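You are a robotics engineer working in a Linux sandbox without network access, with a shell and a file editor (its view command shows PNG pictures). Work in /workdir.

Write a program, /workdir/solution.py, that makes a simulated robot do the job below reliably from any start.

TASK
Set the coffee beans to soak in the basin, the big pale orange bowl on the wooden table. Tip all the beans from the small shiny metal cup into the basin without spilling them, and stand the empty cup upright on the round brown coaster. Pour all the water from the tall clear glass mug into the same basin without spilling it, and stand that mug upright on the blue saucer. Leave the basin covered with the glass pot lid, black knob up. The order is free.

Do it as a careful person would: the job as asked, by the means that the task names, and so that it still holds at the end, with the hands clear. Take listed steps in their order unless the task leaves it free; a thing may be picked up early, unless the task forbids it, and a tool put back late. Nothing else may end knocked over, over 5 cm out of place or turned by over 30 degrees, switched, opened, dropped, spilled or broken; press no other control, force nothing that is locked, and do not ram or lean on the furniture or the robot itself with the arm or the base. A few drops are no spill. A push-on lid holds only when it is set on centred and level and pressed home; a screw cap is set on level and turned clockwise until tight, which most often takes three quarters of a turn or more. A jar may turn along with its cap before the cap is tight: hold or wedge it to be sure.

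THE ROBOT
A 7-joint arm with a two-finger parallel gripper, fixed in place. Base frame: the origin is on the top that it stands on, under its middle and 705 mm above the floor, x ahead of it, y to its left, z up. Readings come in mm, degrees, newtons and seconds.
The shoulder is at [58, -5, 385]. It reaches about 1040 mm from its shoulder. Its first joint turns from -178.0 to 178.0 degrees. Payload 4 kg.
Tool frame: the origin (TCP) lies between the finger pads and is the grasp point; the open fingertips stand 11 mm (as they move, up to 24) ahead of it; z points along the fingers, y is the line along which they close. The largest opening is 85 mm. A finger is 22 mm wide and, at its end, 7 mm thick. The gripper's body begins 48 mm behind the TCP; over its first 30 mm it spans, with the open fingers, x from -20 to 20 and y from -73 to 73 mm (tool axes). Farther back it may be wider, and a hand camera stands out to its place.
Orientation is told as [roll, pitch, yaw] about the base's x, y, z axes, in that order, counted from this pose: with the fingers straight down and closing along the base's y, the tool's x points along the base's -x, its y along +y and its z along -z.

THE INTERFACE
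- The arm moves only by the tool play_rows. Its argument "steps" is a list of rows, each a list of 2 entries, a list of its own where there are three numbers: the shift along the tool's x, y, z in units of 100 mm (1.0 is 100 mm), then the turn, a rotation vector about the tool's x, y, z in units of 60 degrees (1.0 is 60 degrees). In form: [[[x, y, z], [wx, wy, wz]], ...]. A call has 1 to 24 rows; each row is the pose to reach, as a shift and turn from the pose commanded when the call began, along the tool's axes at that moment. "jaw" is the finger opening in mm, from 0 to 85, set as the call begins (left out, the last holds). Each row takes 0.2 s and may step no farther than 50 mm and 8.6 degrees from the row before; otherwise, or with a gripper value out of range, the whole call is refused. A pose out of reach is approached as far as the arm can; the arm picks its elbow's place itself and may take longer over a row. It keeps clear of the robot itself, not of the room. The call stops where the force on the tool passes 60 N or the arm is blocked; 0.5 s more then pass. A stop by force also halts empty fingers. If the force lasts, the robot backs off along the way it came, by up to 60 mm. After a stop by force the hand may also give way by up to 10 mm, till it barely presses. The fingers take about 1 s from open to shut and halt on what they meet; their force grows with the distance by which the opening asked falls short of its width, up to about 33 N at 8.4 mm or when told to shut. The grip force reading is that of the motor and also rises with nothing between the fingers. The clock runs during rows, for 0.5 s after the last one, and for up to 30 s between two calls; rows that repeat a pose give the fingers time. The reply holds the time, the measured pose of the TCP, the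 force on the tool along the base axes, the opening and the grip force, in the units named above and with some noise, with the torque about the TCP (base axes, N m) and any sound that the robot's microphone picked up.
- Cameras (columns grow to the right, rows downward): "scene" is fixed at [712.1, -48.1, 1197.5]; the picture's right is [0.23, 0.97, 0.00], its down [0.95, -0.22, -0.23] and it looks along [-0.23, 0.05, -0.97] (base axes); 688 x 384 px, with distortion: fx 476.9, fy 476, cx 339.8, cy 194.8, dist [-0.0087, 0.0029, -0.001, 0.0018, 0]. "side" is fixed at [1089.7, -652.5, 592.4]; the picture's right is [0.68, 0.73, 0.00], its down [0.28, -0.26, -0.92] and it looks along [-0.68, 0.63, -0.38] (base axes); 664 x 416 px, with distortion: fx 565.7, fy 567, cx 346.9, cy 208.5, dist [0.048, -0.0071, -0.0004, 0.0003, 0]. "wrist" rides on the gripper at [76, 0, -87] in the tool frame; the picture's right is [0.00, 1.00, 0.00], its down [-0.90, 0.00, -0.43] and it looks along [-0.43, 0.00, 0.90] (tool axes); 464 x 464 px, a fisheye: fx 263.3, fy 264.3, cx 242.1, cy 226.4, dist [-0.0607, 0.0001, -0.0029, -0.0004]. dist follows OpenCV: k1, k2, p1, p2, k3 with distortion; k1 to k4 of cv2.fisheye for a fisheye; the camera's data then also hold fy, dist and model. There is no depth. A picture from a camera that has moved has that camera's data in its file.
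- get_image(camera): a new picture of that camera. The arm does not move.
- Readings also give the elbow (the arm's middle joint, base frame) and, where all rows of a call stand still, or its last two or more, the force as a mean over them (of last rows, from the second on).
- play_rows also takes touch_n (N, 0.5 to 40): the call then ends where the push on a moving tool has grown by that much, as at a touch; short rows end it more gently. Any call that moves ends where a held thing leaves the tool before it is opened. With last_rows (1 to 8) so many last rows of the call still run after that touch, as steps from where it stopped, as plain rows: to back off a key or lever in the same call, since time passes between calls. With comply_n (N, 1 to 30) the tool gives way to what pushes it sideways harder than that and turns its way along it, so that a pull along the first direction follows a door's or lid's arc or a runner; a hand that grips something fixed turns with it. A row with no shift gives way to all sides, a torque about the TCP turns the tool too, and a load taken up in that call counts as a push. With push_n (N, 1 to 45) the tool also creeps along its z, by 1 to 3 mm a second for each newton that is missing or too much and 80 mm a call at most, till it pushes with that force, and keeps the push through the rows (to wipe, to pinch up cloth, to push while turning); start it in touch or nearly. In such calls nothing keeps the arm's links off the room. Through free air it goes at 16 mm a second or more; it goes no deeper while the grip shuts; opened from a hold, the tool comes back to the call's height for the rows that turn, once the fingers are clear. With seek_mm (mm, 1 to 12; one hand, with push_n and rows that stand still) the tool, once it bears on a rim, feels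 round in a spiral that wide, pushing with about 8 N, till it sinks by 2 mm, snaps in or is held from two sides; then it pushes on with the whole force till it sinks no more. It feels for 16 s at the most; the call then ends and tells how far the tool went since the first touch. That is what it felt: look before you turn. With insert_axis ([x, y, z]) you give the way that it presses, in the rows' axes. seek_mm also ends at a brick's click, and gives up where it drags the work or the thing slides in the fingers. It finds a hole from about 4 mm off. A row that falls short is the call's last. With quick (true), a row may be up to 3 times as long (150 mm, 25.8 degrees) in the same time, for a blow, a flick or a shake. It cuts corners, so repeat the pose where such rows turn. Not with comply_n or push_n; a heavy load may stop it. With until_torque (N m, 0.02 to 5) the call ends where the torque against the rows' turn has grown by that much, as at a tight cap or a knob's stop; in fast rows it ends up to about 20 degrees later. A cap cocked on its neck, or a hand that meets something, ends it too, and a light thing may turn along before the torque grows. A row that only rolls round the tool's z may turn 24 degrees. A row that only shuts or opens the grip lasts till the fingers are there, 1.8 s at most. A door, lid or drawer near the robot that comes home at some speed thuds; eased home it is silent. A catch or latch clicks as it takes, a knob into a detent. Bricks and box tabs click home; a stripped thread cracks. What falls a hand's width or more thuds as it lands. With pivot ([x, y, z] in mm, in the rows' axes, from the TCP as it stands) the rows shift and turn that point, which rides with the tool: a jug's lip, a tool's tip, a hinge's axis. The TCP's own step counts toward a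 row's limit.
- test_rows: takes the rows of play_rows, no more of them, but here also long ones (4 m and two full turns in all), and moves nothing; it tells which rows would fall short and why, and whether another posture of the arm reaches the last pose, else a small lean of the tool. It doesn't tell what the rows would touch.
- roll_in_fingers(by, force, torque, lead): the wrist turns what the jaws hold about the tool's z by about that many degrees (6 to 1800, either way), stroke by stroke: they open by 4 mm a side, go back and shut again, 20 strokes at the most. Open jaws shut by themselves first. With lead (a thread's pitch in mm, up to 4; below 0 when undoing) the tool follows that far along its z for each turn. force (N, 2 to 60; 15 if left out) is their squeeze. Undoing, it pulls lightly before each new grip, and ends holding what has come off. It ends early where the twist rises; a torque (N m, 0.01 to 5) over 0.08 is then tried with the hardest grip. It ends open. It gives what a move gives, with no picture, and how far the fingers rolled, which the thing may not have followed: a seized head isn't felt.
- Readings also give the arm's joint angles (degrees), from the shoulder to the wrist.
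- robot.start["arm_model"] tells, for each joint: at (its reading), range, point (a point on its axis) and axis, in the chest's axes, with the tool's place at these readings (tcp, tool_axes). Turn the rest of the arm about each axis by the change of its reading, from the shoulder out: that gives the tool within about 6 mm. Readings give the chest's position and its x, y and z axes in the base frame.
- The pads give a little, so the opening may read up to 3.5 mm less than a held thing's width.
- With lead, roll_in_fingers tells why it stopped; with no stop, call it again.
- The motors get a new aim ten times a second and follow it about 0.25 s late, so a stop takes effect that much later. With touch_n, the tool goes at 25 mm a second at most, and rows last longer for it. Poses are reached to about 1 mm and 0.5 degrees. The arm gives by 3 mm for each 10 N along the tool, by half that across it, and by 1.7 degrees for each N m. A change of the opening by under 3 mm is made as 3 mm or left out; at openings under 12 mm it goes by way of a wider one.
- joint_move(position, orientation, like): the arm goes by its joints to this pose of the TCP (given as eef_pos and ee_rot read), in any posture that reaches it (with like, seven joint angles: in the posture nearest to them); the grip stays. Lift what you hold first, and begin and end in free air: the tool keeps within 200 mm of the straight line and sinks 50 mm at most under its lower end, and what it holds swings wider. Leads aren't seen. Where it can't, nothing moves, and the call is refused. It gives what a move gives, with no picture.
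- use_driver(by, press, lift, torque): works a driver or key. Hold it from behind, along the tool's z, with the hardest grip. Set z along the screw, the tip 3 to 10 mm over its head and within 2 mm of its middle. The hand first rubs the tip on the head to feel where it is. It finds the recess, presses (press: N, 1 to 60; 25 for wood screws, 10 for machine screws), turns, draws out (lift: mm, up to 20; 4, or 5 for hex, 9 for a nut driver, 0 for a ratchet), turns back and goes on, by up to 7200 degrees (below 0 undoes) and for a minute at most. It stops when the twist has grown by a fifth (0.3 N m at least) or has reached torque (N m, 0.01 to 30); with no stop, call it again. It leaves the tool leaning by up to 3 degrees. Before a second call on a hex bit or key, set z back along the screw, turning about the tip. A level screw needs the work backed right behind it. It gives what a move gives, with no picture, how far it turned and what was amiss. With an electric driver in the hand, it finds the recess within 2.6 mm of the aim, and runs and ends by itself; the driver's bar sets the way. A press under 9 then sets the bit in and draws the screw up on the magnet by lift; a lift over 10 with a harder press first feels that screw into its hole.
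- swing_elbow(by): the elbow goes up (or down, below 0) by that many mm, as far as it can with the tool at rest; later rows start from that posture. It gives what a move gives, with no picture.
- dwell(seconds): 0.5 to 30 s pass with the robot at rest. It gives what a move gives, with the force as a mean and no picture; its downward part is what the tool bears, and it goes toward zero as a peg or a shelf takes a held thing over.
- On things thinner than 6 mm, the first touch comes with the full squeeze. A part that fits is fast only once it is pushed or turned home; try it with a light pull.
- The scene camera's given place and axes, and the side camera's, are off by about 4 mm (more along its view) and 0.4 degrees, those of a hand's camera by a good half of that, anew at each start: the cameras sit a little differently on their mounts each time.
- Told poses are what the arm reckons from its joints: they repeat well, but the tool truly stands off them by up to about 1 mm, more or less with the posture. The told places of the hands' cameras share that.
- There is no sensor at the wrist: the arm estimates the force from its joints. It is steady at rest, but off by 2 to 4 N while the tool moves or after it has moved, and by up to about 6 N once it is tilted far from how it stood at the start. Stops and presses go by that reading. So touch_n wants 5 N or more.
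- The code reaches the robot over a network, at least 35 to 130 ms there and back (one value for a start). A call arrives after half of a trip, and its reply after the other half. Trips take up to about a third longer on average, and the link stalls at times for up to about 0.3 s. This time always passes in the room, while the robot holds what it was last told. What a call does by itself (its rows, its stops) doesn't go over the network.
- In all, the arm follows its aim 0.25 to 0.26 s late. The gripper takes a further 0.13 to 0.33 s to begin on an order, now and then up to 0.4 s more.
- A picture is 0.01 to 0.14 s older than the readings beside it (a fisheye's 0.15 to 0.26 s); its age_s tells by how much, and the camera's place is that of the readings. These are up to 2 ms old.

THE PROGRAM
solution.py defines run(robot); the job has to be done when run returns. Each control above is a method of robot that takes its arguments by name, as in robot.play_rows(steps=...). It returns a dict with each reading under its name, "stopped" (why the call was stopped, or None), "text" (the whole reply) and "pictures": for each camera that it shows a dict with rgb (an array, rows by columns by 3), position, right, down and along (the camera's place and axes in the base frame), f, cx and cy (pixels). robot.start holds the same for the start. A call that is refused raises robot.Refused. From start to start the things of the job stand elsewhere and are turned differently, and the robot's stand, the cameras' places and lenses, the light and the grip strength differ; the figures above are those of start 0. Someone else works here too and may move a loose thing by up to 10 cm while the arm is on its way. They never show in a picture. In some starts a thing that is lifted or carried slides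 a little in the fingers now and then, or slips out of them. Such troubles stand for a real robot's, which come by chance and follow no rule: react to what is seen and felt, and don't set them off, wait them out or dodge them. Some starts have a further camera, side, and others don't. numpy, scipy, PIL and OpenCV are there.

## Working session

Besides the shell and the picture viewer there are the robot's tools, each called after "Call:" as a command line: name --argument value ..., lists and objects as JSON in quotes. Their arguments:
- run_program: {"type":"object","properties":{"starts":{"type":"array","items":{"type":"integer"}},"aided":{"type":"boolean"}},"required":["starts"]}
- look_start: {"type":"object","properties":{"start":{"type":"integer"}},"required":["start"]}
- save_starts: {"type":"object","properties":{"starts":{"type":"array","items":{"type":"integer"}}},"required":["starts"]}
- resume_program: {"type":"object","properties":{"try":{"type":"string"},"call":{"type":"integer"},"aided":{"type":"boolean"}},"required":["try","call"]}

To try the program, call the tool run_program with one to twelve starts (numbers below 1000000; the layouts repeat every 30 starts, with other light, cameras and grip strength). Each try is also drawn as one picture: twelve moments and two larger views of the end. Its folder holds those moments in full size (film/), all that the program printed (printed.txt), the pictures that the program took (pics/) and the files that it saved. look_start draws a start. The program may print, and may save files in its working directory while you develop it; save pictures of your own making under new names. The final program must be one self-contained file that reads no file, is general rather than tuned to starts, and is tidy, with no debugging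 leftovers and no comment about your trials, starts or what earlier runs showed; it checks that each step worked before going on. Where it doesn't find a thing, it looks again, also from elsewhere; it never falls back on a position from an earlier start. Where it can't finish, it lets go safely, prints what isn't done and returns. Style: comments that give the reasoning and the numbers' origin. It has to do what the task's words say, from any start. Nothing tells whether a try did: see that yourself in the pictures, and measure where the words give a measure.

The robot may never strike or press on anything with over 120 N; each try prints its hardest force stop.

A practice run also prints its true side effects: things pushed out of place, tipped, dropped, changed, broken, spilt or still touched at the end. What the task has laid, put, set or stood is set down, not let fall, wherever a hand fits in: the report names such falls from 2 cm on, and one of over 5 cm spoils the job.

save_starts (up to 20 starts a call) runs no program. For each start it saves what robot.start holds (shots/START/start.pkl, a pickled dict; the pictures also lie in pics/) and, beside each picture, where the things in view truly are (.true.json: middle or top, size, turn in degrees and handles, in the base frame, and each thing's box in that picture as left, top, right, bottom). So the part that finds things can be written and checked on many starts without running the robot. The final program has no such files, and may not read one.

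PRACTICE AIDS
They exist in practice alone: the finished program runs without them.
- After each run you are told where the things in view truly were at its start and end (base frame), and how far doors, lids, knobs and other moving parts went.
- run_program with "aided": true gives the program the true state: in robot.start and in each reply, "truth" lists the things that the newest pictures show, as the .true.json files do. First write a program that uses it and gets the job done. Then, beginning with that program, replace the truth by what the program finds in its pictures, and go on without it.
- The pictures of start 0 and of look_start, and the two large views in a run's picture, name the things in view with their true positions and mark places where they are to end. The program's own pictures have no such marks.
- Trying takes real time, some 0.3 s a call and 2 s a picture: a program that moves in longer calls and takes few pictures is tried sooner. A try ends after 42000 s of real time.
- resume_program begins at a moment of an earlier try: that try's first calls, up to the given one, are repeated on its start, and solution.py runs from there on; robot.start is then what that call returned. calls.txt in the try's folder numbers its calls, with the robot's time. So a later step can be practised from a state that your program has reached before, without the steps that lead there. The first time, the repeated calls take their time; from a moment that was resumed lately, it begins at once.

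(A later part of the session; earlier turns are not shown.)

```bash
cd /workdir && cat src/10_geometry.py src/30_arm.py src/40_vision.py
```

```text
"""Set coffee beans to soak: empty the cup and the mug into the basin, stand them on the coaster
and the saucer, and cover the basin with the lid.

The scene camera tells roughly where the six things are, and the wrist camera measures each one
again just before it matters. Grasp, pour and set-down are chosen together on a model of the arm,
as a vessel cannot change hands half way. Every step is checked by sight, opening or force; one
that fails raises a Setback, on which the arm gets clear, looks afresh and goes on from there.
"""
import itertools
from dataclasses import dataclass, replace

import cv2
import numpy as np
from scipy import ndimage, optimize
from scipy.spatial.transform import Rotation

# ----------------------------------------------------------------------------------------------
# Geometry. Lengths are in mm and angles in degrees, in the base frame; the table top is z = 0.
# ----------------------------------------------------------------------------------------------

UP = np.array([0.0, 0.0, 1.0])
FINGERS_DOWN = np.diag([-1.0, 1.0, -1.0])  # tool axes at ee_rot = [0, 0, 0]

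# Outer radius and height of each thing, measured from pictures. The mug is without its handle.
SIZE = {"basin": (94, 86), "cup": (31.5, 70), "coaster": (48, 6),
        "mug": (39, 150), "saucer": (75, 16), "lid": (107, 56)}
HANDLE_REACH, HANDLE_TOP = 78, 130  # the mug's handle: from the mug's axis, and over its foot
FALLEN_AXIS = 30  # height of the cup's axis when it lies on its side
# Where each thing is to end, and how high its foot stands there. The mug stands in the saucer's
# well, and the domed lid's edge hangs a little below the basin's rim.
TARGET = {"cup": "coaster", "mug": "saucer", "lid": "basin"}
SEAT = {"coaster": 6, "saucer": 5, "basin": 86}


def wrap(angle):
    return (np.asarray(angle, float) + 180) % 360 - 180


def heading(angle):
    """Level unit vector(s) at this azimuth."""
    a = np.radians(angle)
    return np.stack([np.cos(a), np.sin(a), np.zeros_like(a)], -1)


def azimuth(v):
    v = np.asarray(v, float)
    return np.degrees(np.arctan2(v[..., 1], v[..., 0]))


def turn(axis, angle):
    """Rotation matrices about unit axes; both arguments broadcast."""
    v = np.asarray(axis, float) * np.radians(angle)[..., None]
    return Rotation.from_rotvec(v.reshape(-1, 3)).as_matrix().reshape(v.shape + (3,))


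def rotvec(R):
    return Rotation.from_matrix(R.reshape(-1, 3, 3)).as_rotvec().reshape(R.shape[:-1])


def apply(R, v):
    return (R @ np.asarray(v, float)[..., None])[..., 0]


def at_height(xy, z):
    return np.array([xy[0], xy[1], z], float)


def distance(a, b):
    """Level distance between places."""
    return np.linalg.norm(np.asarray(a)[..., :2] - np.asarray(b)[..., :2], axis=-1)


def hand_axes(az, dip):
    """Tool axes with the fingers pointing along azimuth az, dip below level, camera on top."""
    level = np.array([[0.0, 0, 1], [0, -1, 0], [1, 0, 0]])
    return turn(UP, az) @ turn([0, 1, 0], dip) @ level


def bearing(R):
    """The azimuth of hand_axes, read from the line along which the fingers close."""
    return azimuth(R[..., 1]) + 90


class Path:
    """Tool poses p[..., step, 3] and R[..., step, 3, 3]; leading axes hold alternatives."""

    def __init__(self, p, R):
        p, R = np.asarray(p, float), np.asarray(R, float)
        shape = np.broadcast_shapes(p.shape[:-1], R.shape[:-2], (1,))
        self.p, self.R = np.broadcast_to(p, shape + (3,)), np.broadcast_to(R, shape + (3, 3))

    def __len__(self):
        return self.p.shape[-2]

    def __add__(self, other):
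        lead = np.broadcast_shapes(self.p.shape[:-2], other.p.shape[:-2])
        p = [np.broadcast_to(a.p, lead + a.p.shape[-2:]) for a in (self, other)]
        R = [np.broadcast_to(a.R, lead + a.R.shape[-3:]) for a in (self, other)]
        return Path(np.concatenate(p, -2), np.concatenate(R, -3))

    def __getitem__(self, steps):
        return Path(self.p[..., steps, :], self.R[..., steps, :, :])

    def pick(self, index):
        return Path(self.p[index], self.R[index])

    def at(self, s):
        """Poses at the fractional steps s."""
        i = np.clip(np.floor(s).astype(int), 0, len(self) - 2)
        a, b, f = self[i], self[i + 1], (s - i)[:, None]
        w = rotvec(b.R @ a.R.swapaxes(-1, -2)) * f
        return Path(a.p + (b.p - a.p) * f, turn(w, np.degrees(1)) @ a.R)

    def split(self, parts):
        return self.at(np.linspace(0, len(self) - 1, parts * (len(self) - 1) + 1))

    def extent(self):
        """Length and turn of each step."""
        w = rotvec(self[1:].R @ self[:-1].R.swapaxes(-1, -2))
        return (np.linalg.norm(np.diff(self.p, axis=-2), axis=-1),
                np.degrees(np.linalg.norm(w, axis=-1)))


# ----------------------------------------------------------------------------------------------
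# The arm's kinematics, to foresee which grasps and pours it can follow to their end.
# ----------------------------------------------------------------------------------------------

class Kinematics:
    def __init__(self, start):
        model = start["arm_model"]
        chest, axes = np.array(start["chest position"]), np.array(start["chest axes"])
        self.zero, self.limits = np.array(model["at"]), np.array(model["range"], float)
        self.points = chest + np.array(model["point"]) @ axes
        self.axes = np.array(model["axis"]) @ axes
        self.axes /= np.linalg.norm(self.axes, axis=1, keepdims=True)
        self.tcp = chest + np.array(model["tcp"]) @ axes
        self.tool = Rotation.from_matrix((np.array(model["tool_axes"]) @ axes).T).as_matrix()
        self.shoulder = at_height(self.points[0], self.points[1, 2])
        chain = np.array([self.points[1], self.points[3], self.points[5], self.tcp])
        self.upper, self.fore, self.hand = np.linalg.norm(np.diff(chain, axis=0), axis=1)

    def forward(self, q):
        """TCP, tool axes, and each joint's point and axis, for joint angles q[n, 7]."""
        R, t = np.tile(np.eye(3), (len(q), 1, 1)), np.zeros((len(q), 3))
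        points, axes = np.empty((2, len(q), 7, 3))
        change = np.radians(q - self.zero)[..., None, None]
        for i in range(7):
            points[:, i], axes[:, i] = R @ self.points[i] + t, R @ self.axes[i]
            K = np.cross(np.eye(3), self.axes[i])
            R = R @ (np.eye(3) + np.sin(change[:, i]) * K + (1 - np.cos(change[:, i])) * (K @ K))
            t = points[:, i] - R @ self.points[i]
        return R @ self.tcp + t, R @ self.tool, points, axes

    def step(self, q, p, R):
        """One least-squares step toward the poses, which is close to how the arm itself moves.

        Also gives the pose error before the step (a radian counts as 300 mm) and the joint
        motion that a unit of tool motion costs, which soars near a singular posture.
        """
        tcp, tool, points, axes = self.forward(q)
        Jt = np.concatenate([np.cross(axes, tcp[:, None] - points) / 300, axes], -1)
        error = np.concatenate([(p - tcp) / 300, rotvec(R @ tool.swapaxes(1, 2))], -1)
        G = np.linalg.inv(Jt.swapaxes(1, 2) @ Jt + 4e-4 * np.eye(6))
        q = q + np.clip(np.degrees(apply(Jt, apply(G, error))), -40, 40)
        return (np.clip(q, *self.limits.T), 300 * np.linalg.norm(error, axis=1),
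                np.sqrt(np.trace(G, axis1=1, axis2=2)))

    def postures(self, p, R):
        """Elbow-up joint angles for poses p[n], R[n], and the index of the pose of each.

        The closed form for a spherical shoulder and wrist gives three leans of the elbow and
        both bends of the wrist; a few steps then take up the small offsets between the links.
        """
        combos = list(itertools.product(range(len(p)), (-35, 0, 35), (1, -1)))
        index, lean, bend = np.array(combos).T
        p, R, y = p[index], R[index], [0, 1, 0]
        u = p - self.hand * R[:, :, 2] - self.shoulder
        d = np.linalg.norm(u, axis=1)
        u /= d[:, None]

        def corner(a, b, opposite):
            return np.degrees(np.arccos(np.clip((a**2 + b**2 - opposite**2) / (2 * a * b), -1, 1)))

        def zyz(M, sign):
            return (azimuth(M[:, :2, 2] * sign), azimuth(M[:, 2, :2] * sign * [-1, 1]),
                    np.ravel(sign) * np.degrees(np.arccos(np.clip(M[:, 2, 2], -1, 1))))

        q4 = 180 - corner(self.upper, self.fore, d)
        rise = np.degrees(np.arccos(u[:, 2])) - corner(self.upper, d, self.fore)
        upper = turn(u, lean) @ turn(UP, azimuth(u)) @ turn(y, rise)
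        q1, q3, q2 = zyz(upper, np.where(rise < 0, -1, 1)[:, None])
        q5, q7, q6 = zyz((upper @ turn(y, q4)).swapaxes(1, 2) @ R @ turn(UP, 180), bend[:, None])
        q = np.clip(np.stack([q1, q2, -q3, q4, -q5, q6, -q7], 1), *self.limits.T)
        for _ in range(6):
            q, error, _ = self.step(q, p, R)
        return q[error < 1], index[error < 1]


# ----------------------------------------------------------------------------------------------
# Moving the arm.
# ----------------------------------------------------------------------------------------------

class Setback(Exception):
    """A step did not work; the job looks afresh and tries it again."""


class Arm:
    ROW_TIME, MOST_ROWS = 0.2, 24

    def __init__(self, robot, planner):
        self.robot, self.planner, self.kin = robot, planner, planner.kin
        self.note(robot.start)

    def note(self, reply):
        self.reply = reply
        self.p, self.q = np.array(reply["eef_pos"], float), np.array(reply["joint angles"], float)
        roll_pitch_yaw = Rotation.from_euler("xyz", reply["ee_rot"], degrees=True)
        self.R = roll_pitch_yaw.as_matrix() @ FINGERS_DOWN
        self.gap = reply["finger_gap"]
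        return reply["stopped"]

    @property
    def here(self):
        return Path(self.p, self.R)

    def shifted(self, by):
        return Path(self.p + by, self.R)

    def rows(self, path):
        """Poses as rows: shifts in units of 100 mm and turns in units of 60 degrees."""
        shifts = (path.p - self.p) @ self.R / 100
        turns = np.degrees(rotvec(self.R.T @ path.R)) / 60
        return np.stack([shifts, turns], 1).tolist()

    def move(self, path, speed=170, spin=30, **options):
        """Go through the poses at up to `speed` mm/s and `spin` deg/s; tells why it stopped, if so.

        The arm rests between two calls, so each call eases in and out over two rows.
        """
        path = self.here + path
        length, angle = path.extent()
        clock = np.r_[0, np.cumsum(np.maximum(length / speed, angle / spin) + 1e-6)] / self.ROW_TIME
        calls = int(np.ceil(clock[-1] / (self.MOST_ROWS - 2)))
        count = int(np.ceil(clock[-1] / calls)) + 2
        pace = np.minimum(np.minimum(np.arange(count), np.arange(count)[::-1]) + 1, 3)
        for call in range(calls):
            times = (call + np.cumsum(pace) / pace.sum()) * clock[-1] / calls
            part = path.at(np.interp(times, clock, np.arange(len(path))))
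            stopped = self.note(self.robot.play_rows(steps=self.rows(part), **options))
            if stopped:
                return stopped
        return None

    def go(self, path, **options):
        """A move that has to arrive."""
        stopped = self.move(path, **options)
        length, angle = (self.here + path[-1:]).extent()
        if stopped or length[0] > 8 or angle[0] > 4:
            raise Setback(f"a move fell short ({stopped or 'out of reach'})")

    def can_follow(self, path):
        """Ask the arm whether it could go through these poses, thinned out to one call's rows."""
        steps = np.unique(np.linspace(0, len(path) - 1, self.MOST_ROWS).round().astype(int))
        try:
            reply = self.robot.test_rows(steps=self.rows(path[steps]))
        except self.robot.Refused:
            return False
        return "every row is in reach" in reply["text"]

    def jaw(self, opening):
        """Set the fingers; seven rows at rest cover their delay and about 1 s of travel."""
        rest = [[[0, 0, 0], [0, 0, 0]]] * 7
        self.note(self.robot.play_rows(steps=rest, jaw=opening))
        return self.gap

    def rise(self, height):
        if self.p[2] < height - 10:
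            self.move(self.shifted((height - self.p[2]) * UP), speed=120)

    def rest(self, seconds):
        self.note(self.robot.dwell(seconds=seconds))

    def travel(self, goal, ignore=(), load=None):
        """Go to the posture `goal` by the joints, which tilts the hand; tells if it got there.

        The routes weighed rise at either end or not, and pass half way with the shoulder and the
        elbow as they come or set to hold the hand higher.
        """
        def lifted(q):
            p, R = self.kin.forward(q[None])[:2]
            p = p + max(380 - p[0, 2], 0) * UP
            for _ in range(6):
                q = self.kin.step(q.reshape(1, 7), p, R)[0][0]
            return q

        routes = []
        for a, b in itertools.product((self.q, lifted(self.q)), (goal, lifted(goal))):
            half = (a + b) / 2
            middles = [half - [0, back, 0, bend, 0, 0, 0]
                       for back in (12, 25, 40) for bend in (-25, 0, 25)]
            middles += [np.r_[half[0], 10, 0, 85, half[4:]]]
            routes += [[self.q, a, *middle, b, goal] for middle in [[]] + [[m] for m in middles]]

        def cost(corners):
            legs = [(u, v) for u, v in zip(corners, corners[1:]) if np.abs(v - u).max() > 1]
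            q = np.vstack([goal] + [np.linspace(u, v, 16)[1:] for u, v in legs])
            heights = self.kin.forward(q)[0][:, 2]
            sag = max(min(self.p[2], heights[0], 280) - heights.min(), 0)
            return (self.planner.posture_cost(q, ignore, load).max() + sag / 10
                    + sum(0.2 + np.abs(v - u).max() / 200 for u, v in legs))

        costs = [cost(route) for route in routes]
        if not np.isfinite(min(costs)):
            return False
        route = routes[int(np.argmin(costs))]
        return all(self.joint_leg(u, v) for u, v in zip(route, route[1:]))

    def joint_leg(self, start, goal):
        """Tells whether the arm got there.

        joint_move allows a bow of 200 mm and a sag of 50, so wide swings are halved.
        """
        if np.abs(goal - start).max() < 1:
            return True
        tcp, tool = self.kin.forward(np.linspace(start, goal, 12))[:2]
        bow = np.linalg.norm(tcp - np.linspace(tcp[0], tcp[-1], 12), axis=1).max()
        if bow < 130 and tcp[:, 2].min() > min(tcp[0, 2], tcp[-1, 2]) - 30:
            angles = Rotation.from_matrix(tool[-1] @ FINGERS_DOWN).as_euler("xyz", degrees=True)
            try:
                stopped = self.note(self.robot.joint_move(
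                    position=tcp[-1].tolist(), orientation=angles.tolist(), like=goal.tolist()))
            except self.robot.Refused:
                if np.abs(goal - start).max() < 40:
                    return False
            else:
                if stopped:
                    raise Setback(f"a move fell short ({stopped})")
                return True
        half = (start + goal) / 2
        return self.joint_leg(start, half) and self.joint_leg(half, goal)


# ----------------------------------------------------------------------------------------------
# Seeing. Everything in the job is round and of known size, so a picture is redrawn as a map of a
# level plane, where a thing's outline at that height is a true circle, and searched for circles.
# ----------------------------------------------------------------------------------------------

def ball_points(balls):
    """Points on the surfaces of balls (x, y, z, radius): array[ball, point, 3]."""
    ways = np.array([w for w in itertools.product((-1, 0, 1), repeat=3) if any(w)], float)
    ways /= np.linalg.norm(ways, axis=1, keepdims=True)
    balls = np.asarray(balls, float)
    return balls[:, None, :3] + balls[:, None, 3:] * ways


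def box_points(x, y, z):
    return np.array(list(itertools.product(*(np.linspace(*span, 5) for span in (x, y, z)))))


def cylinder_points(xy, radius, heights):
    return np.vstack([at_height(xy, z) + radius * heading(np.arange(0, 360, 10)) for z in heights])


def gripper_parts(gap):
    """Convex parts of the gripper as the wrist camera sees it, as points in the tool frame."""
    half = gap / 2
    ahead = 13 * np.sqrt(max(1 - (gap / 85) ** 2, 0))  # closing fingers also move forward
    parts = [box_points((-20, 20), (-24, 24), (-100, -59))]
    pad = box_points((-12, 12), (half - 1, half + 12), (-28 + ahead, 14 + ahead))
    knuckle = box_points((-19, 19), (half - 1, half + 28), (-52 + ahead, -37 + ahead))
    root = box_points((-19, 19), (6, 70), (-95, -84))
    for mirror in ([1, 1, 1], [1, -1, 1]):
        parts += [pad * mirror, np.vstack([knuckle, root]) * mirror]
    return parts


def logarithm(rgb):
    """In logarithms, brightness and colour cast are mere offsets; 25 tames the dark's noise."""
    return np.log(rgb.astype(np.float32) + 25)


def edges(log, faint):
    """Direction of the edge at each pixel as a doubled angle, in full from `faint` on.

    Doubling makes light and dark edges alike, as a glass rim is both by turns.
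    """
    smooth = cv2.GaussianBlur(log, (0, 0), 0.7)
    gx, gy = (cv2.Sobel(smooth, -1, *order) / 8 for order in ((1, 0), (0, 1)))
    # Differences in hue count double: wood grain is mostly one of brightness.
    gx, gy = (2 * g - g.mean(-1, keepdims=True) for g in (gx, gy))
    xx, yy, xy = (cv2.GaussianBlur((a * b).mean(-1), (0, 0), 0.7)
                  for a, b in ((gx, gx), (gy, gy), (gx, gy)))
    power = xx + yy + faint**2
    return (xx - yy) / power, 2 * xy / power


class Picture:
    def __init__(self, data, shift=(0, 0, 0)):
        self.rgb, self.lens = np.ascontiguousarray(data["rgb"], np.uint8), data
        self.position = np.array(data["position"], float) + shift
        self.axes = np.array([data["right"], data["down"], data["along"]], float)
        self.fisheye = data.get("model") == "fisheye"
        self.clear = np.ones(self.rgb.shape[:2], np.uint8)  # 0 where something hides the table
        if self.fisheye:  # its corners are black beyond about 250 pixels from the middle
            v, u = np.indices(self.clear.shape)
            self.clear[np.hypot(u - data["cx"], v - data["cy"]) > 0.95 * data["f"]] = 0

    def project(self, points):
        """Pixels of points in the base frame; far outside the picture if behind the camera."""
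        q = (np.asarray(points, float) - self.position) @ self.axes.T
        lens, d = self.lens, np.r_[self.lens.get("dist", []), np.zeros(5)]
        if self.fisheye:
            r = np.hypot(q[..., 0], q[..., 1]) + 1e-9
            theta = np.minimum(np.arctan2(r, q[..., 2]), 1.3)
            t = theta**2
            scale = theta * (1 + t * (d[0] + t * (d[1] + t * (d[2] + t * d[3])))) / r
            x, y = q[..., 0] * scale, q[..., 1] * scale
        else:
            x, y = (q[..., i] / np.maximum(q[..., 2], 1) for i in (0, 1))
            r2 = np.minimum(x * x + y * y, 3)
            scale = 1 + r2 * (d[0] + r2 * (d[1] + r2 * d[4]))
            tx, ty = np.clip(x, -2, 2), np.clip(y, -2, 2)
            x = x * scale + 2 * d[2] * tx * ty + d[3] * (r2 + 2 * tx * tx)
            y = y * scale + 2 * d[3] * tx * ty + d[2] * (r2 + 2 * ty * ty)
        pixels = [lens["f"] * x + lens["cx"], lens.get("fy", lens["f"]) * y + lens["cy"]]
        return np.clip(np.stack(pixels, -1), -2e4, 2e4).astype(np.float32)

    def hide(self, parts):
        """Leave out what these convex parts, each given by points, cover in the picture."""
        for points in parts:
            hull = cv2.convexHull(self.project(points).round().astype(np.int32))
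            cv2.fillConvexPoly(self.clear, hull, 0)

    def sample(self, points):
        """Colours at an array[rows, columns, 3] of points, and whether each is in clear view."""
        uv = self.project(points)
        colours = cv2.remap(self.rgb, uv, None, cv2.INTER_CUBIC, borderMode=cv2.BORDER_REPLICATE)
        return colours, cv2.remap(self.clear, uv, None, cv2.INTER_NEAREST) > 0

    def grain(self, point):
        """Size of a pixel at this point, in mm."""
        return np.linalg.norm(point - self.position) / self.lens["f"]


class Map:
    """A square of the level plane at height z, with `cell` mm to a pixel."""

    def __init__(self, picture, middle, half, z, cell):
        n = int(np.ceil(half / cell))
        self.cell, self.origin = cell, np.asarray(middle[:2], float) - n * cell
        y, x = np.indices((2 * n + 1, 2 * n + 1)) * cell
        self.xy = self.origin + np.stack([x, y], -1)
        rgb, clear = picture.sample(np.dstack([self.xy, np.full(x.shape, z)]))
        self.clear = ndimage.binary_erosion(clear, iterations=2).astype(np.float32)
        self.log = logarithm(rgb)
        red, green, blue = np.moveaxis(self.log, -1, 0)
        self.light, self.blue = self.log.mean(-1), blue - red
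        self.green = green - (red + blue) / 2

    def read(self, values, xy):
        pixels = ((xy - self.origin) / self.cell).astype(np.float32)
        return cv2.remap(values, pixels, None, cv2.INTER_LINEAR)

    def correlate(self, values, kernel):
        return cv2.filter2D(values * self.clear, -1, kernel.astype(np.float32),
                            borderType=cv2.BORDER_CONSTANT)

    def polar(self, radius):
        n = int(radius / self.cell) + 4
        y, x = (np.indices((2 * n + 1, 2 * n + 1)) - n) * self.cell
        return np.hypot(x, y), np.arctan2(y, x)

    def mean(self, values, inner, outer):
        """Mean of the values over a band round each pixel."""
        r, _ = self.polar(outer)
        band = (r >= inner) & (r <= outer)
        return self.correlate(values, band) / np.maximum(self.correlate(np.float32(1), band), 1)

    def circle(self, radius, width, faint=0.015):
        """How well a circle round each pixel runs along edges (up to 1), and how much is in view.

        Straight grain adds as much as it takes away round a circle, so bare wood scores about 0.
        """
        r, angle = self.polar(radius + 2 * width)
        ring = np.exp(-0.5 * ((r - radius) / max(width, 0.6 * self.cell)) ** 2)
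        ring /= ring.sum()
        c, s = edges(self.log, faint)
        seen = self.correlate(np.float32(1), ring)
        total = (self.correlate(c, ring * np.cos(2 * angle))
                 + self.correlate(s, ring * np.sin(2 * angle)))
        return total / np.maximum(seen, 0.5), seen

    def oblong(self, length, width, angles):
        """For each angle, how well an oblong with stripes along it fits round each pixel."""
        r, direction = self.polar(np.hypot(length, width) / 2 + 4)
        c, s = edges(self.log, 0.015)
        scores = []
        for a in np.radians(angles):
            u, v = np.abs(r * np.cos(direction - a)), np.abs(r * np.sin(direction - a))
            across = c * np.float32(np.cos(2 * a)) + s * np.float32(np.sin(2 * a))
            ends = np.exp(-0.5 * ((u - length / 2) / 2) ** 2) * (v < width / 2 - 6)
            sides = np.exp(-0.5 * ((v - width / 2) / 2) ** 2) * (u < length / 2 - 4)
            inside = (u < length / 2 - 4) & (v < width / 2)
            fits = [self.correlate(sign * across, part / part.sum())
                    for sign, part in ((1, ends), (-1, sides), (-1, inside))]
            scores.append(np.cbrt(np.maximum(fits, 0).prod(0)))
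        return np.array(scores)

    def peaks(self, score, count, apart=40):
        """The highest peaks as (score, xy), each placed between pixels by a parabola."""
        score, found = score.copy(), []
        for _ in range(count):
            row, col = np.unravel_index(score[1:-1, 1:-1].argmax(), np.subtract(score.shape, 2))
            patch = score[row:row + 3, col:col + 3]
            shift = [np.clip((c - a) / max(4 * b - 2 * a - 2 * c, 1e-9), -0.5, 0.5)
                     for a, b, c in (patch[1], patch[:, 1])]
            xy = self.xy[row + 1, col + 1] + self.cell * np.array(shift)
            found.append((float(patch[1, 1]), xy))
            score[np.linalg.norm(self.xy - xy, axis=-1) < apart] = -1
        return found
```

```bash
cd /workdir && cat src/45_things.py src/50_survey.py
```

```text
def ramp(value, none, full):
    """0 at `none`, 1 at `full`, linear between."""
    return np.clip((value - none) / (full - none), 0, 1)


# Each thing's clearest circle: its radius, and its height over the thing's foot.
OUTLINE = {"basin": (93, 85), "cup": (30.5, 70), "coaster": (47.5, 5),
           "mug": (37.5, 149), "saucer": (74, 15), "lid": (18.5, 52)}
FALLEN_OUTLINE = (73, 58)  # the lying cup from above: its length, enlarged by nearness, and width


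class Search:
    """Where a thing may stand in one picture: a score from 0 to 1 for each place on a map.

    The colour limits lie well outside the spread of the things' colours, in logarithms, over
    pictures in many lights: bluishness (blue over red) is about -0.7 for the table's wood, -0.5
    for basin and coaster, -0.1 for grey and +0.4 for the saucer.
    """

    def __init__(self, picture, middle, half, whole=False):
        self.picture, self.middle, self.half = picture, middle, half
        self.cell = 2 if picture.fisheye else 3  # about a pixel
        # Short arcs fit by chance somewhere on a whole table, so there most of a circle must show.
        self.in_view = (0.3, 0.85) if whole else (0.2, 0.4)

    def map(self, z):
        return Map(self.picture, self.middle, self.half, self.middle[2] + z, self.cell)

    def outline(self, radius, z):
        """A map, its circle score, and brightness and bluishness inside and round the circle."""
        m = self.map(z)
        score, seen = m.circle(radius, 1.2)
        inside = [m.mean(v, 0, 0.85 * radius) for v in (m.light, m.blue)]
        around = [m.mean(v, radius + 6, radius + 22) for v in (m.light, m.blue)]
        return m, np.maximum(score, 0) * ramp(seen, *self.in_view), inside, around

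    def cup(self):
        """With beans in it, it is black inside, and stands out against wood."""
        m, score, (light, _), (light_around, blue_around) = self.outline(29, 70)
        return m, score * ramp(light_around - light, 0.6, 1.0) * ramp(blue_around, -0.1, -0.25)

    def empty_cup(self):
        m, score, (_, blue), (_, blue_around) = self.outline(*OUTLINE["cup"])
        return m, score * ramp(blue - blue_around, 0.0, 0.15)

    def fallen_cup(self):
        """On its side it is a grey oblong, with stripes of light along its axis."""
        m = self.map(FALLEN_AXIS)
        grey = m.mean(m.blue, 0, 22)
        return m, (m.oblong(*FALLEN_OUTLINE, range(0, 180, 10)).max(0) * ramp(grey, -0.4, -0.25)
                   * ramp(grey - m.mean(m.blue, 50, 66), 0.1, 0.25))

    def coaster(self):
        """Evenly brown, darker and less yellow than the table."""
        radius = OUTLINE["coaster"][0]
        m, score, (light, blue), (light_around, _) = self.outline(*OUTLINE["coaster"])
        spread = np.sqrt(np.maximum(m.mean(m.light**2, 0, 0.85 * radius) - light**2, 0))
        green = m.mean(m.green, 0, 0.85 * radius) - m.mean(m.green, radius + 6, radius + 22)
        return m, (score * ramp(light_around - light, -0.1, 0.02) * ramp(blue, -0.2, -0.35)
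                   * ramp(spread, 0.13, 0.07) * ramp(green, -0.005, -0.025))

    def saucer(self):
        m, score, (light, blue), (_, blue_around) = self.outline(*OUTLINE["saucer"])
        return m, (score * ramp(blue, 0, 0.12) * ramp(blue - blue_around, 0.1, 0.3)
                   * ramp(light, 4.2, 4.6))

    def basin(self):
        """Its wall is orange, and less yellow than the table."""
        m, score, _, _ = self.outline(*OUTLINE["basin"])
        return m, (score * ramp(m.mean(m.blue, 70, 86), -0.1, -0.22)
                   * ramp(m.mean(m.green, 70, 86), 0.01, -0.01))

    def lid(self):
        """A black knob with the steel rim round it."""
        m, score, (light, _), (light_around, _) = self.outline(*OUTLINE["lid"])
        rim = np.maximum(self.map(4).circle(106, 2)[0], 0)
        rim = ndimage.maximum_filter(rim, 1 + 2 * int(4 / self.cell))
        return m, np.sqrt(score * rim) * ramp(light_around - light, 0.2, 0.5)

    def empty_mug(self):
        m = self.map(OUTLINE["mug"][1])
        rim, seen = m.circle(OUTLINE["mug"][0], 1.2, faint=0.01)
        return m, np.maximum(rim, 0) * ramp(seen, *self.in_view)

    def water(self):
        """The water in the mug shows as a grey disc 40 to 65 mm up."""
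        best = 0
        for z in (42, 51, 60):
            m, score, (light, blue), (light_around, blue_around) = self.outline(35, z)
            grey = ramp(blue - blue_around, 0.0, 0.08) * ramp(light_around - light, 0.6, 0.4)
            grey *= ramp(blue, 0.1, 0) * ramp(blue_around, -0.15, -0.3)
            best = np.maximum(best, score * grey)
        return m, best

    def mug(self):
        """The glass rim with the water under it."""
        m, rim = self.empty_mug()
        return m, np.sqrt(rim * ndimage.maximum_filter(self.water()[1], 1 + 2 * int(2 / self.cell)))


def refine(picture, name, place):
    """The thing's place from its outline alone, on a map as fine as the picture."""
    radius, z = OUTLINE[name]
    cell = max(0.8 * picture.grain(place + z * UP), 0.6)
    m = Map(picture, place, radius + 16, place[2] + z, cell)
    score = np.where(distance(m.xy, place) < 7, m.circle(radius, 1.2, faint=0.03)[0], -1)
    return at_height(m.peaks(score, 1)[0][1], place[2])


def fallen_cup_pose(picture, place):
    """The middle of the lying cup and the azimuth of its axis, either way, seen from above."""
    m, angles = Map(picture, place, 66, place[2] + FALLEN_AXIS, 1), np.arange(0, 180, 4.0)
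    scores = m.oblong(*FALLEN_OUTLINE, angles) * (distance(m.xy, place) < 12)
    best = scores.max((1, 2)).argmax()
    return at_height(m.peaks(scores[best], 1)[0][1], place[2]), angles[best]


def greyness_of_end(picture, place, az):
    """How much bluer than the table the lying cup's end toward az is, seen from a slant.

    The mouth is grey inside, about 0.5 bluer; the foot mirrors the table.
    """
    disc = np.array([cylinder_points((0, 0), radius, [35]) for radius in range(2, 18, 2)])
    end = place + FALLEN_AXIS * UP + disc @ (turn(UP, az) @ turn([0, 1, 0], 90)).T
    colours = [picture.sample(points)[0] for points in (end, end * [1, 1, 0] + 25 * heading(az))]
    end, table = (np.median(logarithm(rgb) @ [-1, 0, 1]) for rgb in colours)
    return end - table


def handle_direction(picture, place, expected=None):
    """Azimuth of the mug's handle, seen from above.

    Its top is a strip 9 mm wide, paler and bluer than the ground, in a dark outline that ends in
    a round tip about 69 mm out. Floor planks beyond the table's edge share one or two of these
    marks, so all are summed: the handle comes to about 1.7, the best plank to about 0.6.
    """
    m = Map(picture, place, 112, place[2] + HANDLE_TOP - 7, 0.7)
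    angles = np.arange(-180, 180, 2.0)
    cosine, sine = edges(m.log, 0.01)
    light, blue = cv2.GaussianBlur(m.light, (0, 0), 0.6), cv2.GaussianBlur(m.blue, (0, 0), 1)

    def read(values, out, aside):
        """Values[point, angle] at points given outward along and aside of each direction."""
        out, aside = (np.reshape(a, (-1, 1, 1)) for a in (out, aside))
        points = place + out * heading(angles) + aside * heading(angles + 90)
        return m.read(values, points[..., :2])

    def edge(out, aside, normal):
        a = np.radians(2 * (angles + np.reshape(normal, (-1, 1))))
        fit = read(cosine, out, aside) * np.cos(a) + read(sine, out, aside) * np.sin(a)
        return (fit * read(m.clear, out, aside)).mean(0)

    def dark_line(out, aside, normal):
        x, y, _ = 2.4 * heading(normal).T
        beside = (read(light, out + x, aside + y) + read(light, out - x, aside - y)) / 2
        darker = np.tanh((beside - read(light, out, aside)) / 0.03)
        return (darker * read(m.clear, out, aside)).mean(0)

    strip, beyond, arc = np.arange(48, 65), np.arange(78, 100), np.arange(-75, 76, 15)
    x, y, _ = 4.7 * heading(arc).T
    ground = np.maximum(read(blue, strip, 9), read(blue, strip, -9))
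    tips = [edge(r + x, y, arc) + dark_line(r + x, y, arc) for r in (62.5, 64.5, 66.5)]
    score = (np.min([edge(strip, side, 90) for side in (4, -4)], 0)
             + np.min([dark_line(strip, side, 90) for side in (4.7, -4.7)], 0) / 2
             + np.max(tips, 0) / 2
             + np.tanh((read(blue, strip, 0) - ground) / 0.08).mean(0) / 3
             - sum(edge(strip, 13 * side, 90) + edge(beyond, 4 * side, 90) for side in (1, -1)) / 8)
    if expected is not None:  # an earlier view settles a close call
        score += 0.4 * (np.abs(wrap(angles - expected)) < 9)
    return float(angles[score.argmax()])


# The circles (radius, weight) of a vessel's rim from close by. No edge runs just beside the mug's
# rim, which tells it from the streaks in the glass.
RIM = {"cup": ((29.7, 0.5), (31.7, 0.5)), "mug": ((36, 0.5), (39, 0.5), (32, -0.2), (43, -0.2))}


def fit_rim(picture, hand, grips, aside):
    """Where a held vessel's rim is, against where the first grip has it: tool x, y, z and swivel.

    The pads leave it free to slide in their plane and to swivel about the line between them. That
    is searched on a coarse grid round each of the likely grips, `aside` mm to either side; a rim
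    that stands far over the pads has far to sink, so it gets a second grid lower down. Streaks in
    the glass can outdo the rim on so coarse a grid, so twelve distinct matches are refined.
    """
    name, top = grips[0].name, SIZE[grips[0].name][1]
    field = np.dstack(edges(logarithm(picture.rgb), 0.012))
    likely = np.array([[-grip.ahead, 0, top - grip.height, grip.dip] for grip in grips])

    def grids(seeds, spans, steps, blur):
        """Poses[seed, n, 4] on a grid round each seed, and their scores."""
        grid = itertools.product(*(np.arange(-a, a + b / 2, b) for a, b in zip(spans, steps)))
        poses = (seeds[:, None] + np.array(list(grid))).reshape(-1, 4)
        smooth, axes = cv2.GaussianBlur(field, (0, 0), blur), hand_axes(0, poses[:, 3])
        score = np.zeros(len(poses))
        for part in np.array_split(np.arange(len(poses)), 1 + len(poses) // 10000):
            for radius, weight in RIM[name]:
                ring = poses[part, None, :3] + radius * heading(np.arange(0, 360, 4)) @ axes[part]
                uv = picture.project(hand.p[0] + ring @ hand.R[0].T)
                along = np.roll(uv, -1, 1) - np.roll(uv, 1, 1)
                normal = 2 * np.arctan2(along[..., 0], -along[..., 1])
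                cosine, sine = np.moveaxis(cv2.remap(smooth, uv, None, cv2.INTER_LINEAR), -1, 0)
                # Floor planks fit a flat ellipse's long sides, so half the weight goes by the bend.
                bend = np.abs(np.sin((normal - np.roll(normal, 1, 1)) / 2))
                score[part] += weight * np.average(cosine * np.cos(normal) + sine * np.sin(normal),
                                                   1, bend + np.radians(4))
        lie = np.c_[apply(axes, poses[:, :3]), poses[:, 3]]  # in the vessel's axes, as in `likely`
        score *= ramp(axes[:, 2] @ CAMERA - lie[:, 2], 5, 20)  # edge on, any line fits
        score *= lie[:, 2] > 5  # any lower, the pads would not hold it
        # The rim scores about 0.45 and streaks up to 0.1 less, so a close call goes to the smaller
        # change; a slide along the axis, the way its weight pulls, counts least.
        score -= (np.abs(lie[:, None] - likely) @ [0.004, 0, 0.001, 0.002]).min(1)
        return poses.reshape(len(seeds), -1, 4), score.reshape(len(seeds), -1)

    seeds = np.array([[*grip.in_tool(z * UP), grip.dip] for grip in grips for z in (top, top - 45)
                      if z == top or z > grip.height])
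    poses, score = grids(np.unique(seeds, axis=0), (27, aside, 16, 21), (1.5, 2, 2, 3), 2.5)
    poses, score, best = poses.reshape(-1, 4), score.ravel(), np.empty((12, 4))
    for match in best:
        match[:] = poses[score.argmax()]
        score[np.abs(poses - match).max(1) < 3.5] = -1
    for spans, steps, blur in (((1.5, 1.5, 1.5, 2.4), (0.75, 1.5, 0.75, 1.2), 1.2),
                               ((0.8, 0.6, 0.8, 1), (0.4, 0.6, 0.4, 0.5), 1)):
        poses, score = grids(best, spans, steps, blur)
        best = poses[np.arange(len(best)), score.argmax(1)]
    return best[score.max(1).argmax()] - seeds[0]


def beans_left(picture, hand, grip):
    """Whether the held cup has something black in it; bare, it is nearly as light as the room."""
    mouth = [cylinder_points((0, 0), radius, [SIZE["cup"][1]]) for radius in range(2, 26, 2)]
    inside = logarithm(picture.sample(hand.p[0] + grip.in_tool(mouth) @ hand.R[0].T)[0]).mean(-1)
    return (inside < np.median(logarithm(picture.rgb)) - 1.1).mean() > 0.03


# ----------------------------------------------------------------------------------------------
# Knowing where things are. The fixed camera finds them to within about 25 mm; before anything is
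# touched or poured into, the wrist camera measures its place to within about 4.
# ----------------------------------------------------------------------------------------------

LIKELY, SURE = 0.4, 0.7  # search scores: worth a closer look, and beyond doubt
NEARBY = 125  # a thing is first sought this far round its last place, as it may be moved by 100
REACH = 1040
SLACK = 30  # a plan holds for a thing that proves to stand up to this far from where it was thought


class Survey:
    def __init__(self, robot):
        self.robot = robot
        self.where = {}  # name -> the middle of the thing's foot
        self.planner = Planner(Kinematics(robot.start), self.where)
        self.arm = Arm(robot, self.planner)
        self.base = at_height(self.planner.kin.shoulder, 0)
        self.missing = set(SIZE)  # to be sought all over the table
        self.unsure = set()  # to be confirmed from high above before the hand goes low
        self.rough = set()  # placed by the scene camera alone
        self.refuted = []  # (name, place) where a look from above found nothing
        self.given_up = []  # a thing's name for each whole search that did not find it
        self.handle = None  # azimuth of the mug's handle
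        self.mouth = []  # if the cup lies on its side, the azimuths that its mouth may point to
        self.held = None  # the Grip on what is in the hand
        self.emptied = set()
        # Corrections to the cameras' told places, in the base frame and in the tool frame.
        self.scene_shift, self.wrist_shift = np.zeros(3), np.zeros(3)

    def wrist_picture(self):
        arm, data = self.arm, self.robot.get_image(camera="wrist")["pictures"]["wrist"]
        picture = Picture(data, arm.R @ self.wrist_shift)
        parts = gripper_parts(arm.gap)
        if self.held and self.held.name == "cup":
            parts.append(self.held.in_tool(cylinder_points((0, 0), 35, (0, 72))))
        picture.hide(arm.p + part @ arm.R.T for part in parts)
        return picture

    def scene_picture(self):
        data = self.robot.get_image(camera="scene")["pictures"]["scene"]
        picture = Picture(data, self.scene_shift)
        tcp, tool, joints, _ = (a[0] for a in self.planner.kin.forward(self.arm.q[None]))
        hand = ball_points(np.c_[place_balls(HAND, tcp, tool), HAND[:, 3] + 6])
        links = [at_height(joints[0], PLATE_TOP), *joints[[1, 3, 5]]]
        links = ball_points(np.c_[links, np.full(4, LINK_RADIUS + 7)])
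        picture.hide([*hand, *(np.vstack(links[i:i + 2]) for i in range(3)),
                      cylinder_points(POSTS[0], 36, (PLATE_TOP, 1000))])
        return picture

    def standing(self):
        """The things that are known to stand on the table or on one another."""
        return sorted(self.where.keys() - self.missing - {self.held and self.held.name})

    def search(self, name, picture, middle, reach=NEARBY, mark=None):
        """The best match within reach of a place, as (score, place)."""
        search = Search(picture, middle, reach + SIZE[name][0] + 22, whole=reach > NEARBY)
        m, score = getattr(search, mark or ("empty_" + name if name in self.emptied else name))()
        score[(distance(m.xy, middle) > reach) | (distance(m.xy, self.base) > REACH)] = 0
        for other in self.standing():
            place = self.where[other]
            on_top = TARGET.get(other) == name and place[2] > 0
            if other not in (name, TARGET.get(name)) and not on_top:  # two things share no place
                score[distance(m.xy, place) < SIZE[name][0] + SIZE[other][0] - 30] = 0
        if name in self.missing:
            for place in (place for other, place in self.refuted if other == name):
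                score[distance(m.xy, place) < 40] *= 0.5
        best, xy = m.peaks(score, 1)[0]
        return best, at_height(xy, middle[2])

    def locate(self, name, picture):
        """Measure a thing's place in a wrist picture; tells whether the thing is there."""
        score, place = self.search(name, picture, self.where[name])
        if name == "cup" and name in self.emptied and self.locate_fallen_cup(picture, score):
            return True
        near = distance(place, self.where[name]) < SLACK
        least = LIKELY if near else SURE
        if name == "mug":  # wood or other glass can pass for it; from above it scores about 0.85
            least = 0.6 if name in self.emptied else 0.74
        if score < least:
            return False
        place = refine(picture, name, place)
        if name == "cup" and name in self.rough and near and not self.scene_shift.any():
            # The scene camera's error is much the same all over the table, and the cup shows best.
            self.scene_shift = place - self.where[name]
            for other in self.rough:
                self.where[other] = self.where[other] + self.scene_shift
        self.where[name] = place
        self.rough.discard(name)
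        return True

    def locate_fallen_cup(self, picture, upright_score):
        """Tells whether the cup lies on its side; it then scores about 0.7, standing up to 0.5."""
        score, place = self.search("cup", picture, self.where["cup"], mark="fallen_cup")
        if score < max(upright_score, 0.55):
            self.mouth = []
            return False
        self.where["cup"], axis = fallen_cup_pose(picture, at_height(place, 0))
        self.mouth = [end + wrap(2 * (axis - end)) / 2 for end in self.mouth or (axis, axis + 180)]
        return True

    def lost(self, name):
        self.missing.add(name)
        return Setback(f"the {name} is not where it was")

    def moved(self, name):
        if name == "mug":  # its handle may point another way now
            self.unsure.add(name)
        return Setback(f"the {name} has been moved")

    def notice_moves(self, picture):
        """Follow what the scene camera plainly shows elsewhere; the empty mug is too faint."""
        for name in self.standing():
            if name != "mug" or name not in self.emptied:
                score, place = self.search(name, picture, self.where[name])
                plain = score > (0.5 if name == "mug" else SURE)
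                if plain and distance(place, self.where[name]) > 40:  # beyond this camera's error
                    self.where[name] = place
                    self.rough.add(name)
                    self.unsure.add(name)

    def seek_missing(self, picture, middle, reach, least_score):
        """The plainest things come first, as they rule out places for the others."""
        for name in ("saucer", "lid", "cup", "basin", "coaster", "mug"):
            if name in self.missing:
                matches = [self.search(name, picture, middle, reach)]
                if name in self.where and self.where[name][2] > 0:  # it may still be on its target
                    matches.append(self.search(name, picture, self.where[name]))
                if name == "cup" and name in self.emptied:
                    matches.append(self.search(name, picture, middle, reach, "fallen_cup"))
                score, place = max(matches, key=lambda match: match[0])
                if score > least_score * (0.62 if name == "mug" else 1):  # glass shows faintly
                    self.where[name] = place
                    self.missing.discard(name)
                    if not picture.fisheye:
                        self.rough.add(name)
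                    if name == "mug" or name in self.emptied or score < SURE:
                        self.unsure.add(name)

    def views(self):
        """Ever more laborious looks, as the arguments of seek_missing."""
        arm, pictures = self.arm, [self.scene_picture()]
        self.notice_moves(pictures[0])
        yield pictures[0], self.base, REACH, SURE
        for angle in (45, -90):  # the arm may hide a thing, so it swings aside, high over all
            arm.rise(CLUTTER_TOP + 100)
            turns = turn(UP, np.linspace(0, angle, 10))
            way = Path(self.base + turns @ (arm.p - self.base), turns @ arm.R)
            load = ([self.held.name], self.held.balls()) if self.held else ()
            if np.isfinite(self.planner.follow(arm.q, way, *load)[1][0]):
                arm.go(way)
                pictures.append(self.scene_picture())
                yield pictures[-1], self.base, REACH, SURE
        for picture in 2 * pictures:
            yield picture, self.base, REACH, LIKELY
        table = azimuth(np.mean([pictures[0].position, *self.where.values()], 0) - self.base)
        for angle, reach in itertools.product((0, 35, 70, -35, -70), (380, 720)):
            spot = self.base + reach * heading(table + angle)
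            if not self.held and self.hover(spot):
                yield self.wrist_picture(), spot, 300, SURE

    def survey(self, needed):
        """Bring all places up to date, and go on looking till the needed things are found."""
        for view in self.views():
            self.seek_missing(*view)
            if not self.held:
                for name in sorted(self.unsure & needed - self.missing):
                    self.inspect(name)
            if not self.missing & needed:
                return
            if all(self.given_up.count(name) >= 3 for name in self.missing & needed):
                break  # after three whole searches in vain, a glance has to do
        self.given_up += self.missing & needed
        raise Setback("not found: " + ", ".join(sorted(self.missing)))

    def hover(self, place):
        """Put the wrist camera high over a place, if the arm can."""
        options = self.planner.overviews(place, self.arm.q)
        return any(self.arm.travel(posture) for _, posture in options)

    def inspect(self, name):
        """Confirm or refute a thing from high above, and see which way the mug's handle points."""
        for _ in range(2):
            place = self.where[name]
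            if not self.hover(place):
                break
            picture = self.wrist_picture()
            if not self.locate(name, picture):
                break
            if distance(place, self.where[name]) < 45:  # else the view is too slanting
                if name == "mug":
                    self.handle = handle_direction(picture, self.where[name], self.handle)
                self.unsure.discard(name)
                return
        self.unsure.discard(name)
        self.missing.add(name)
        self.refuted.append((name, self.where[name]))
```

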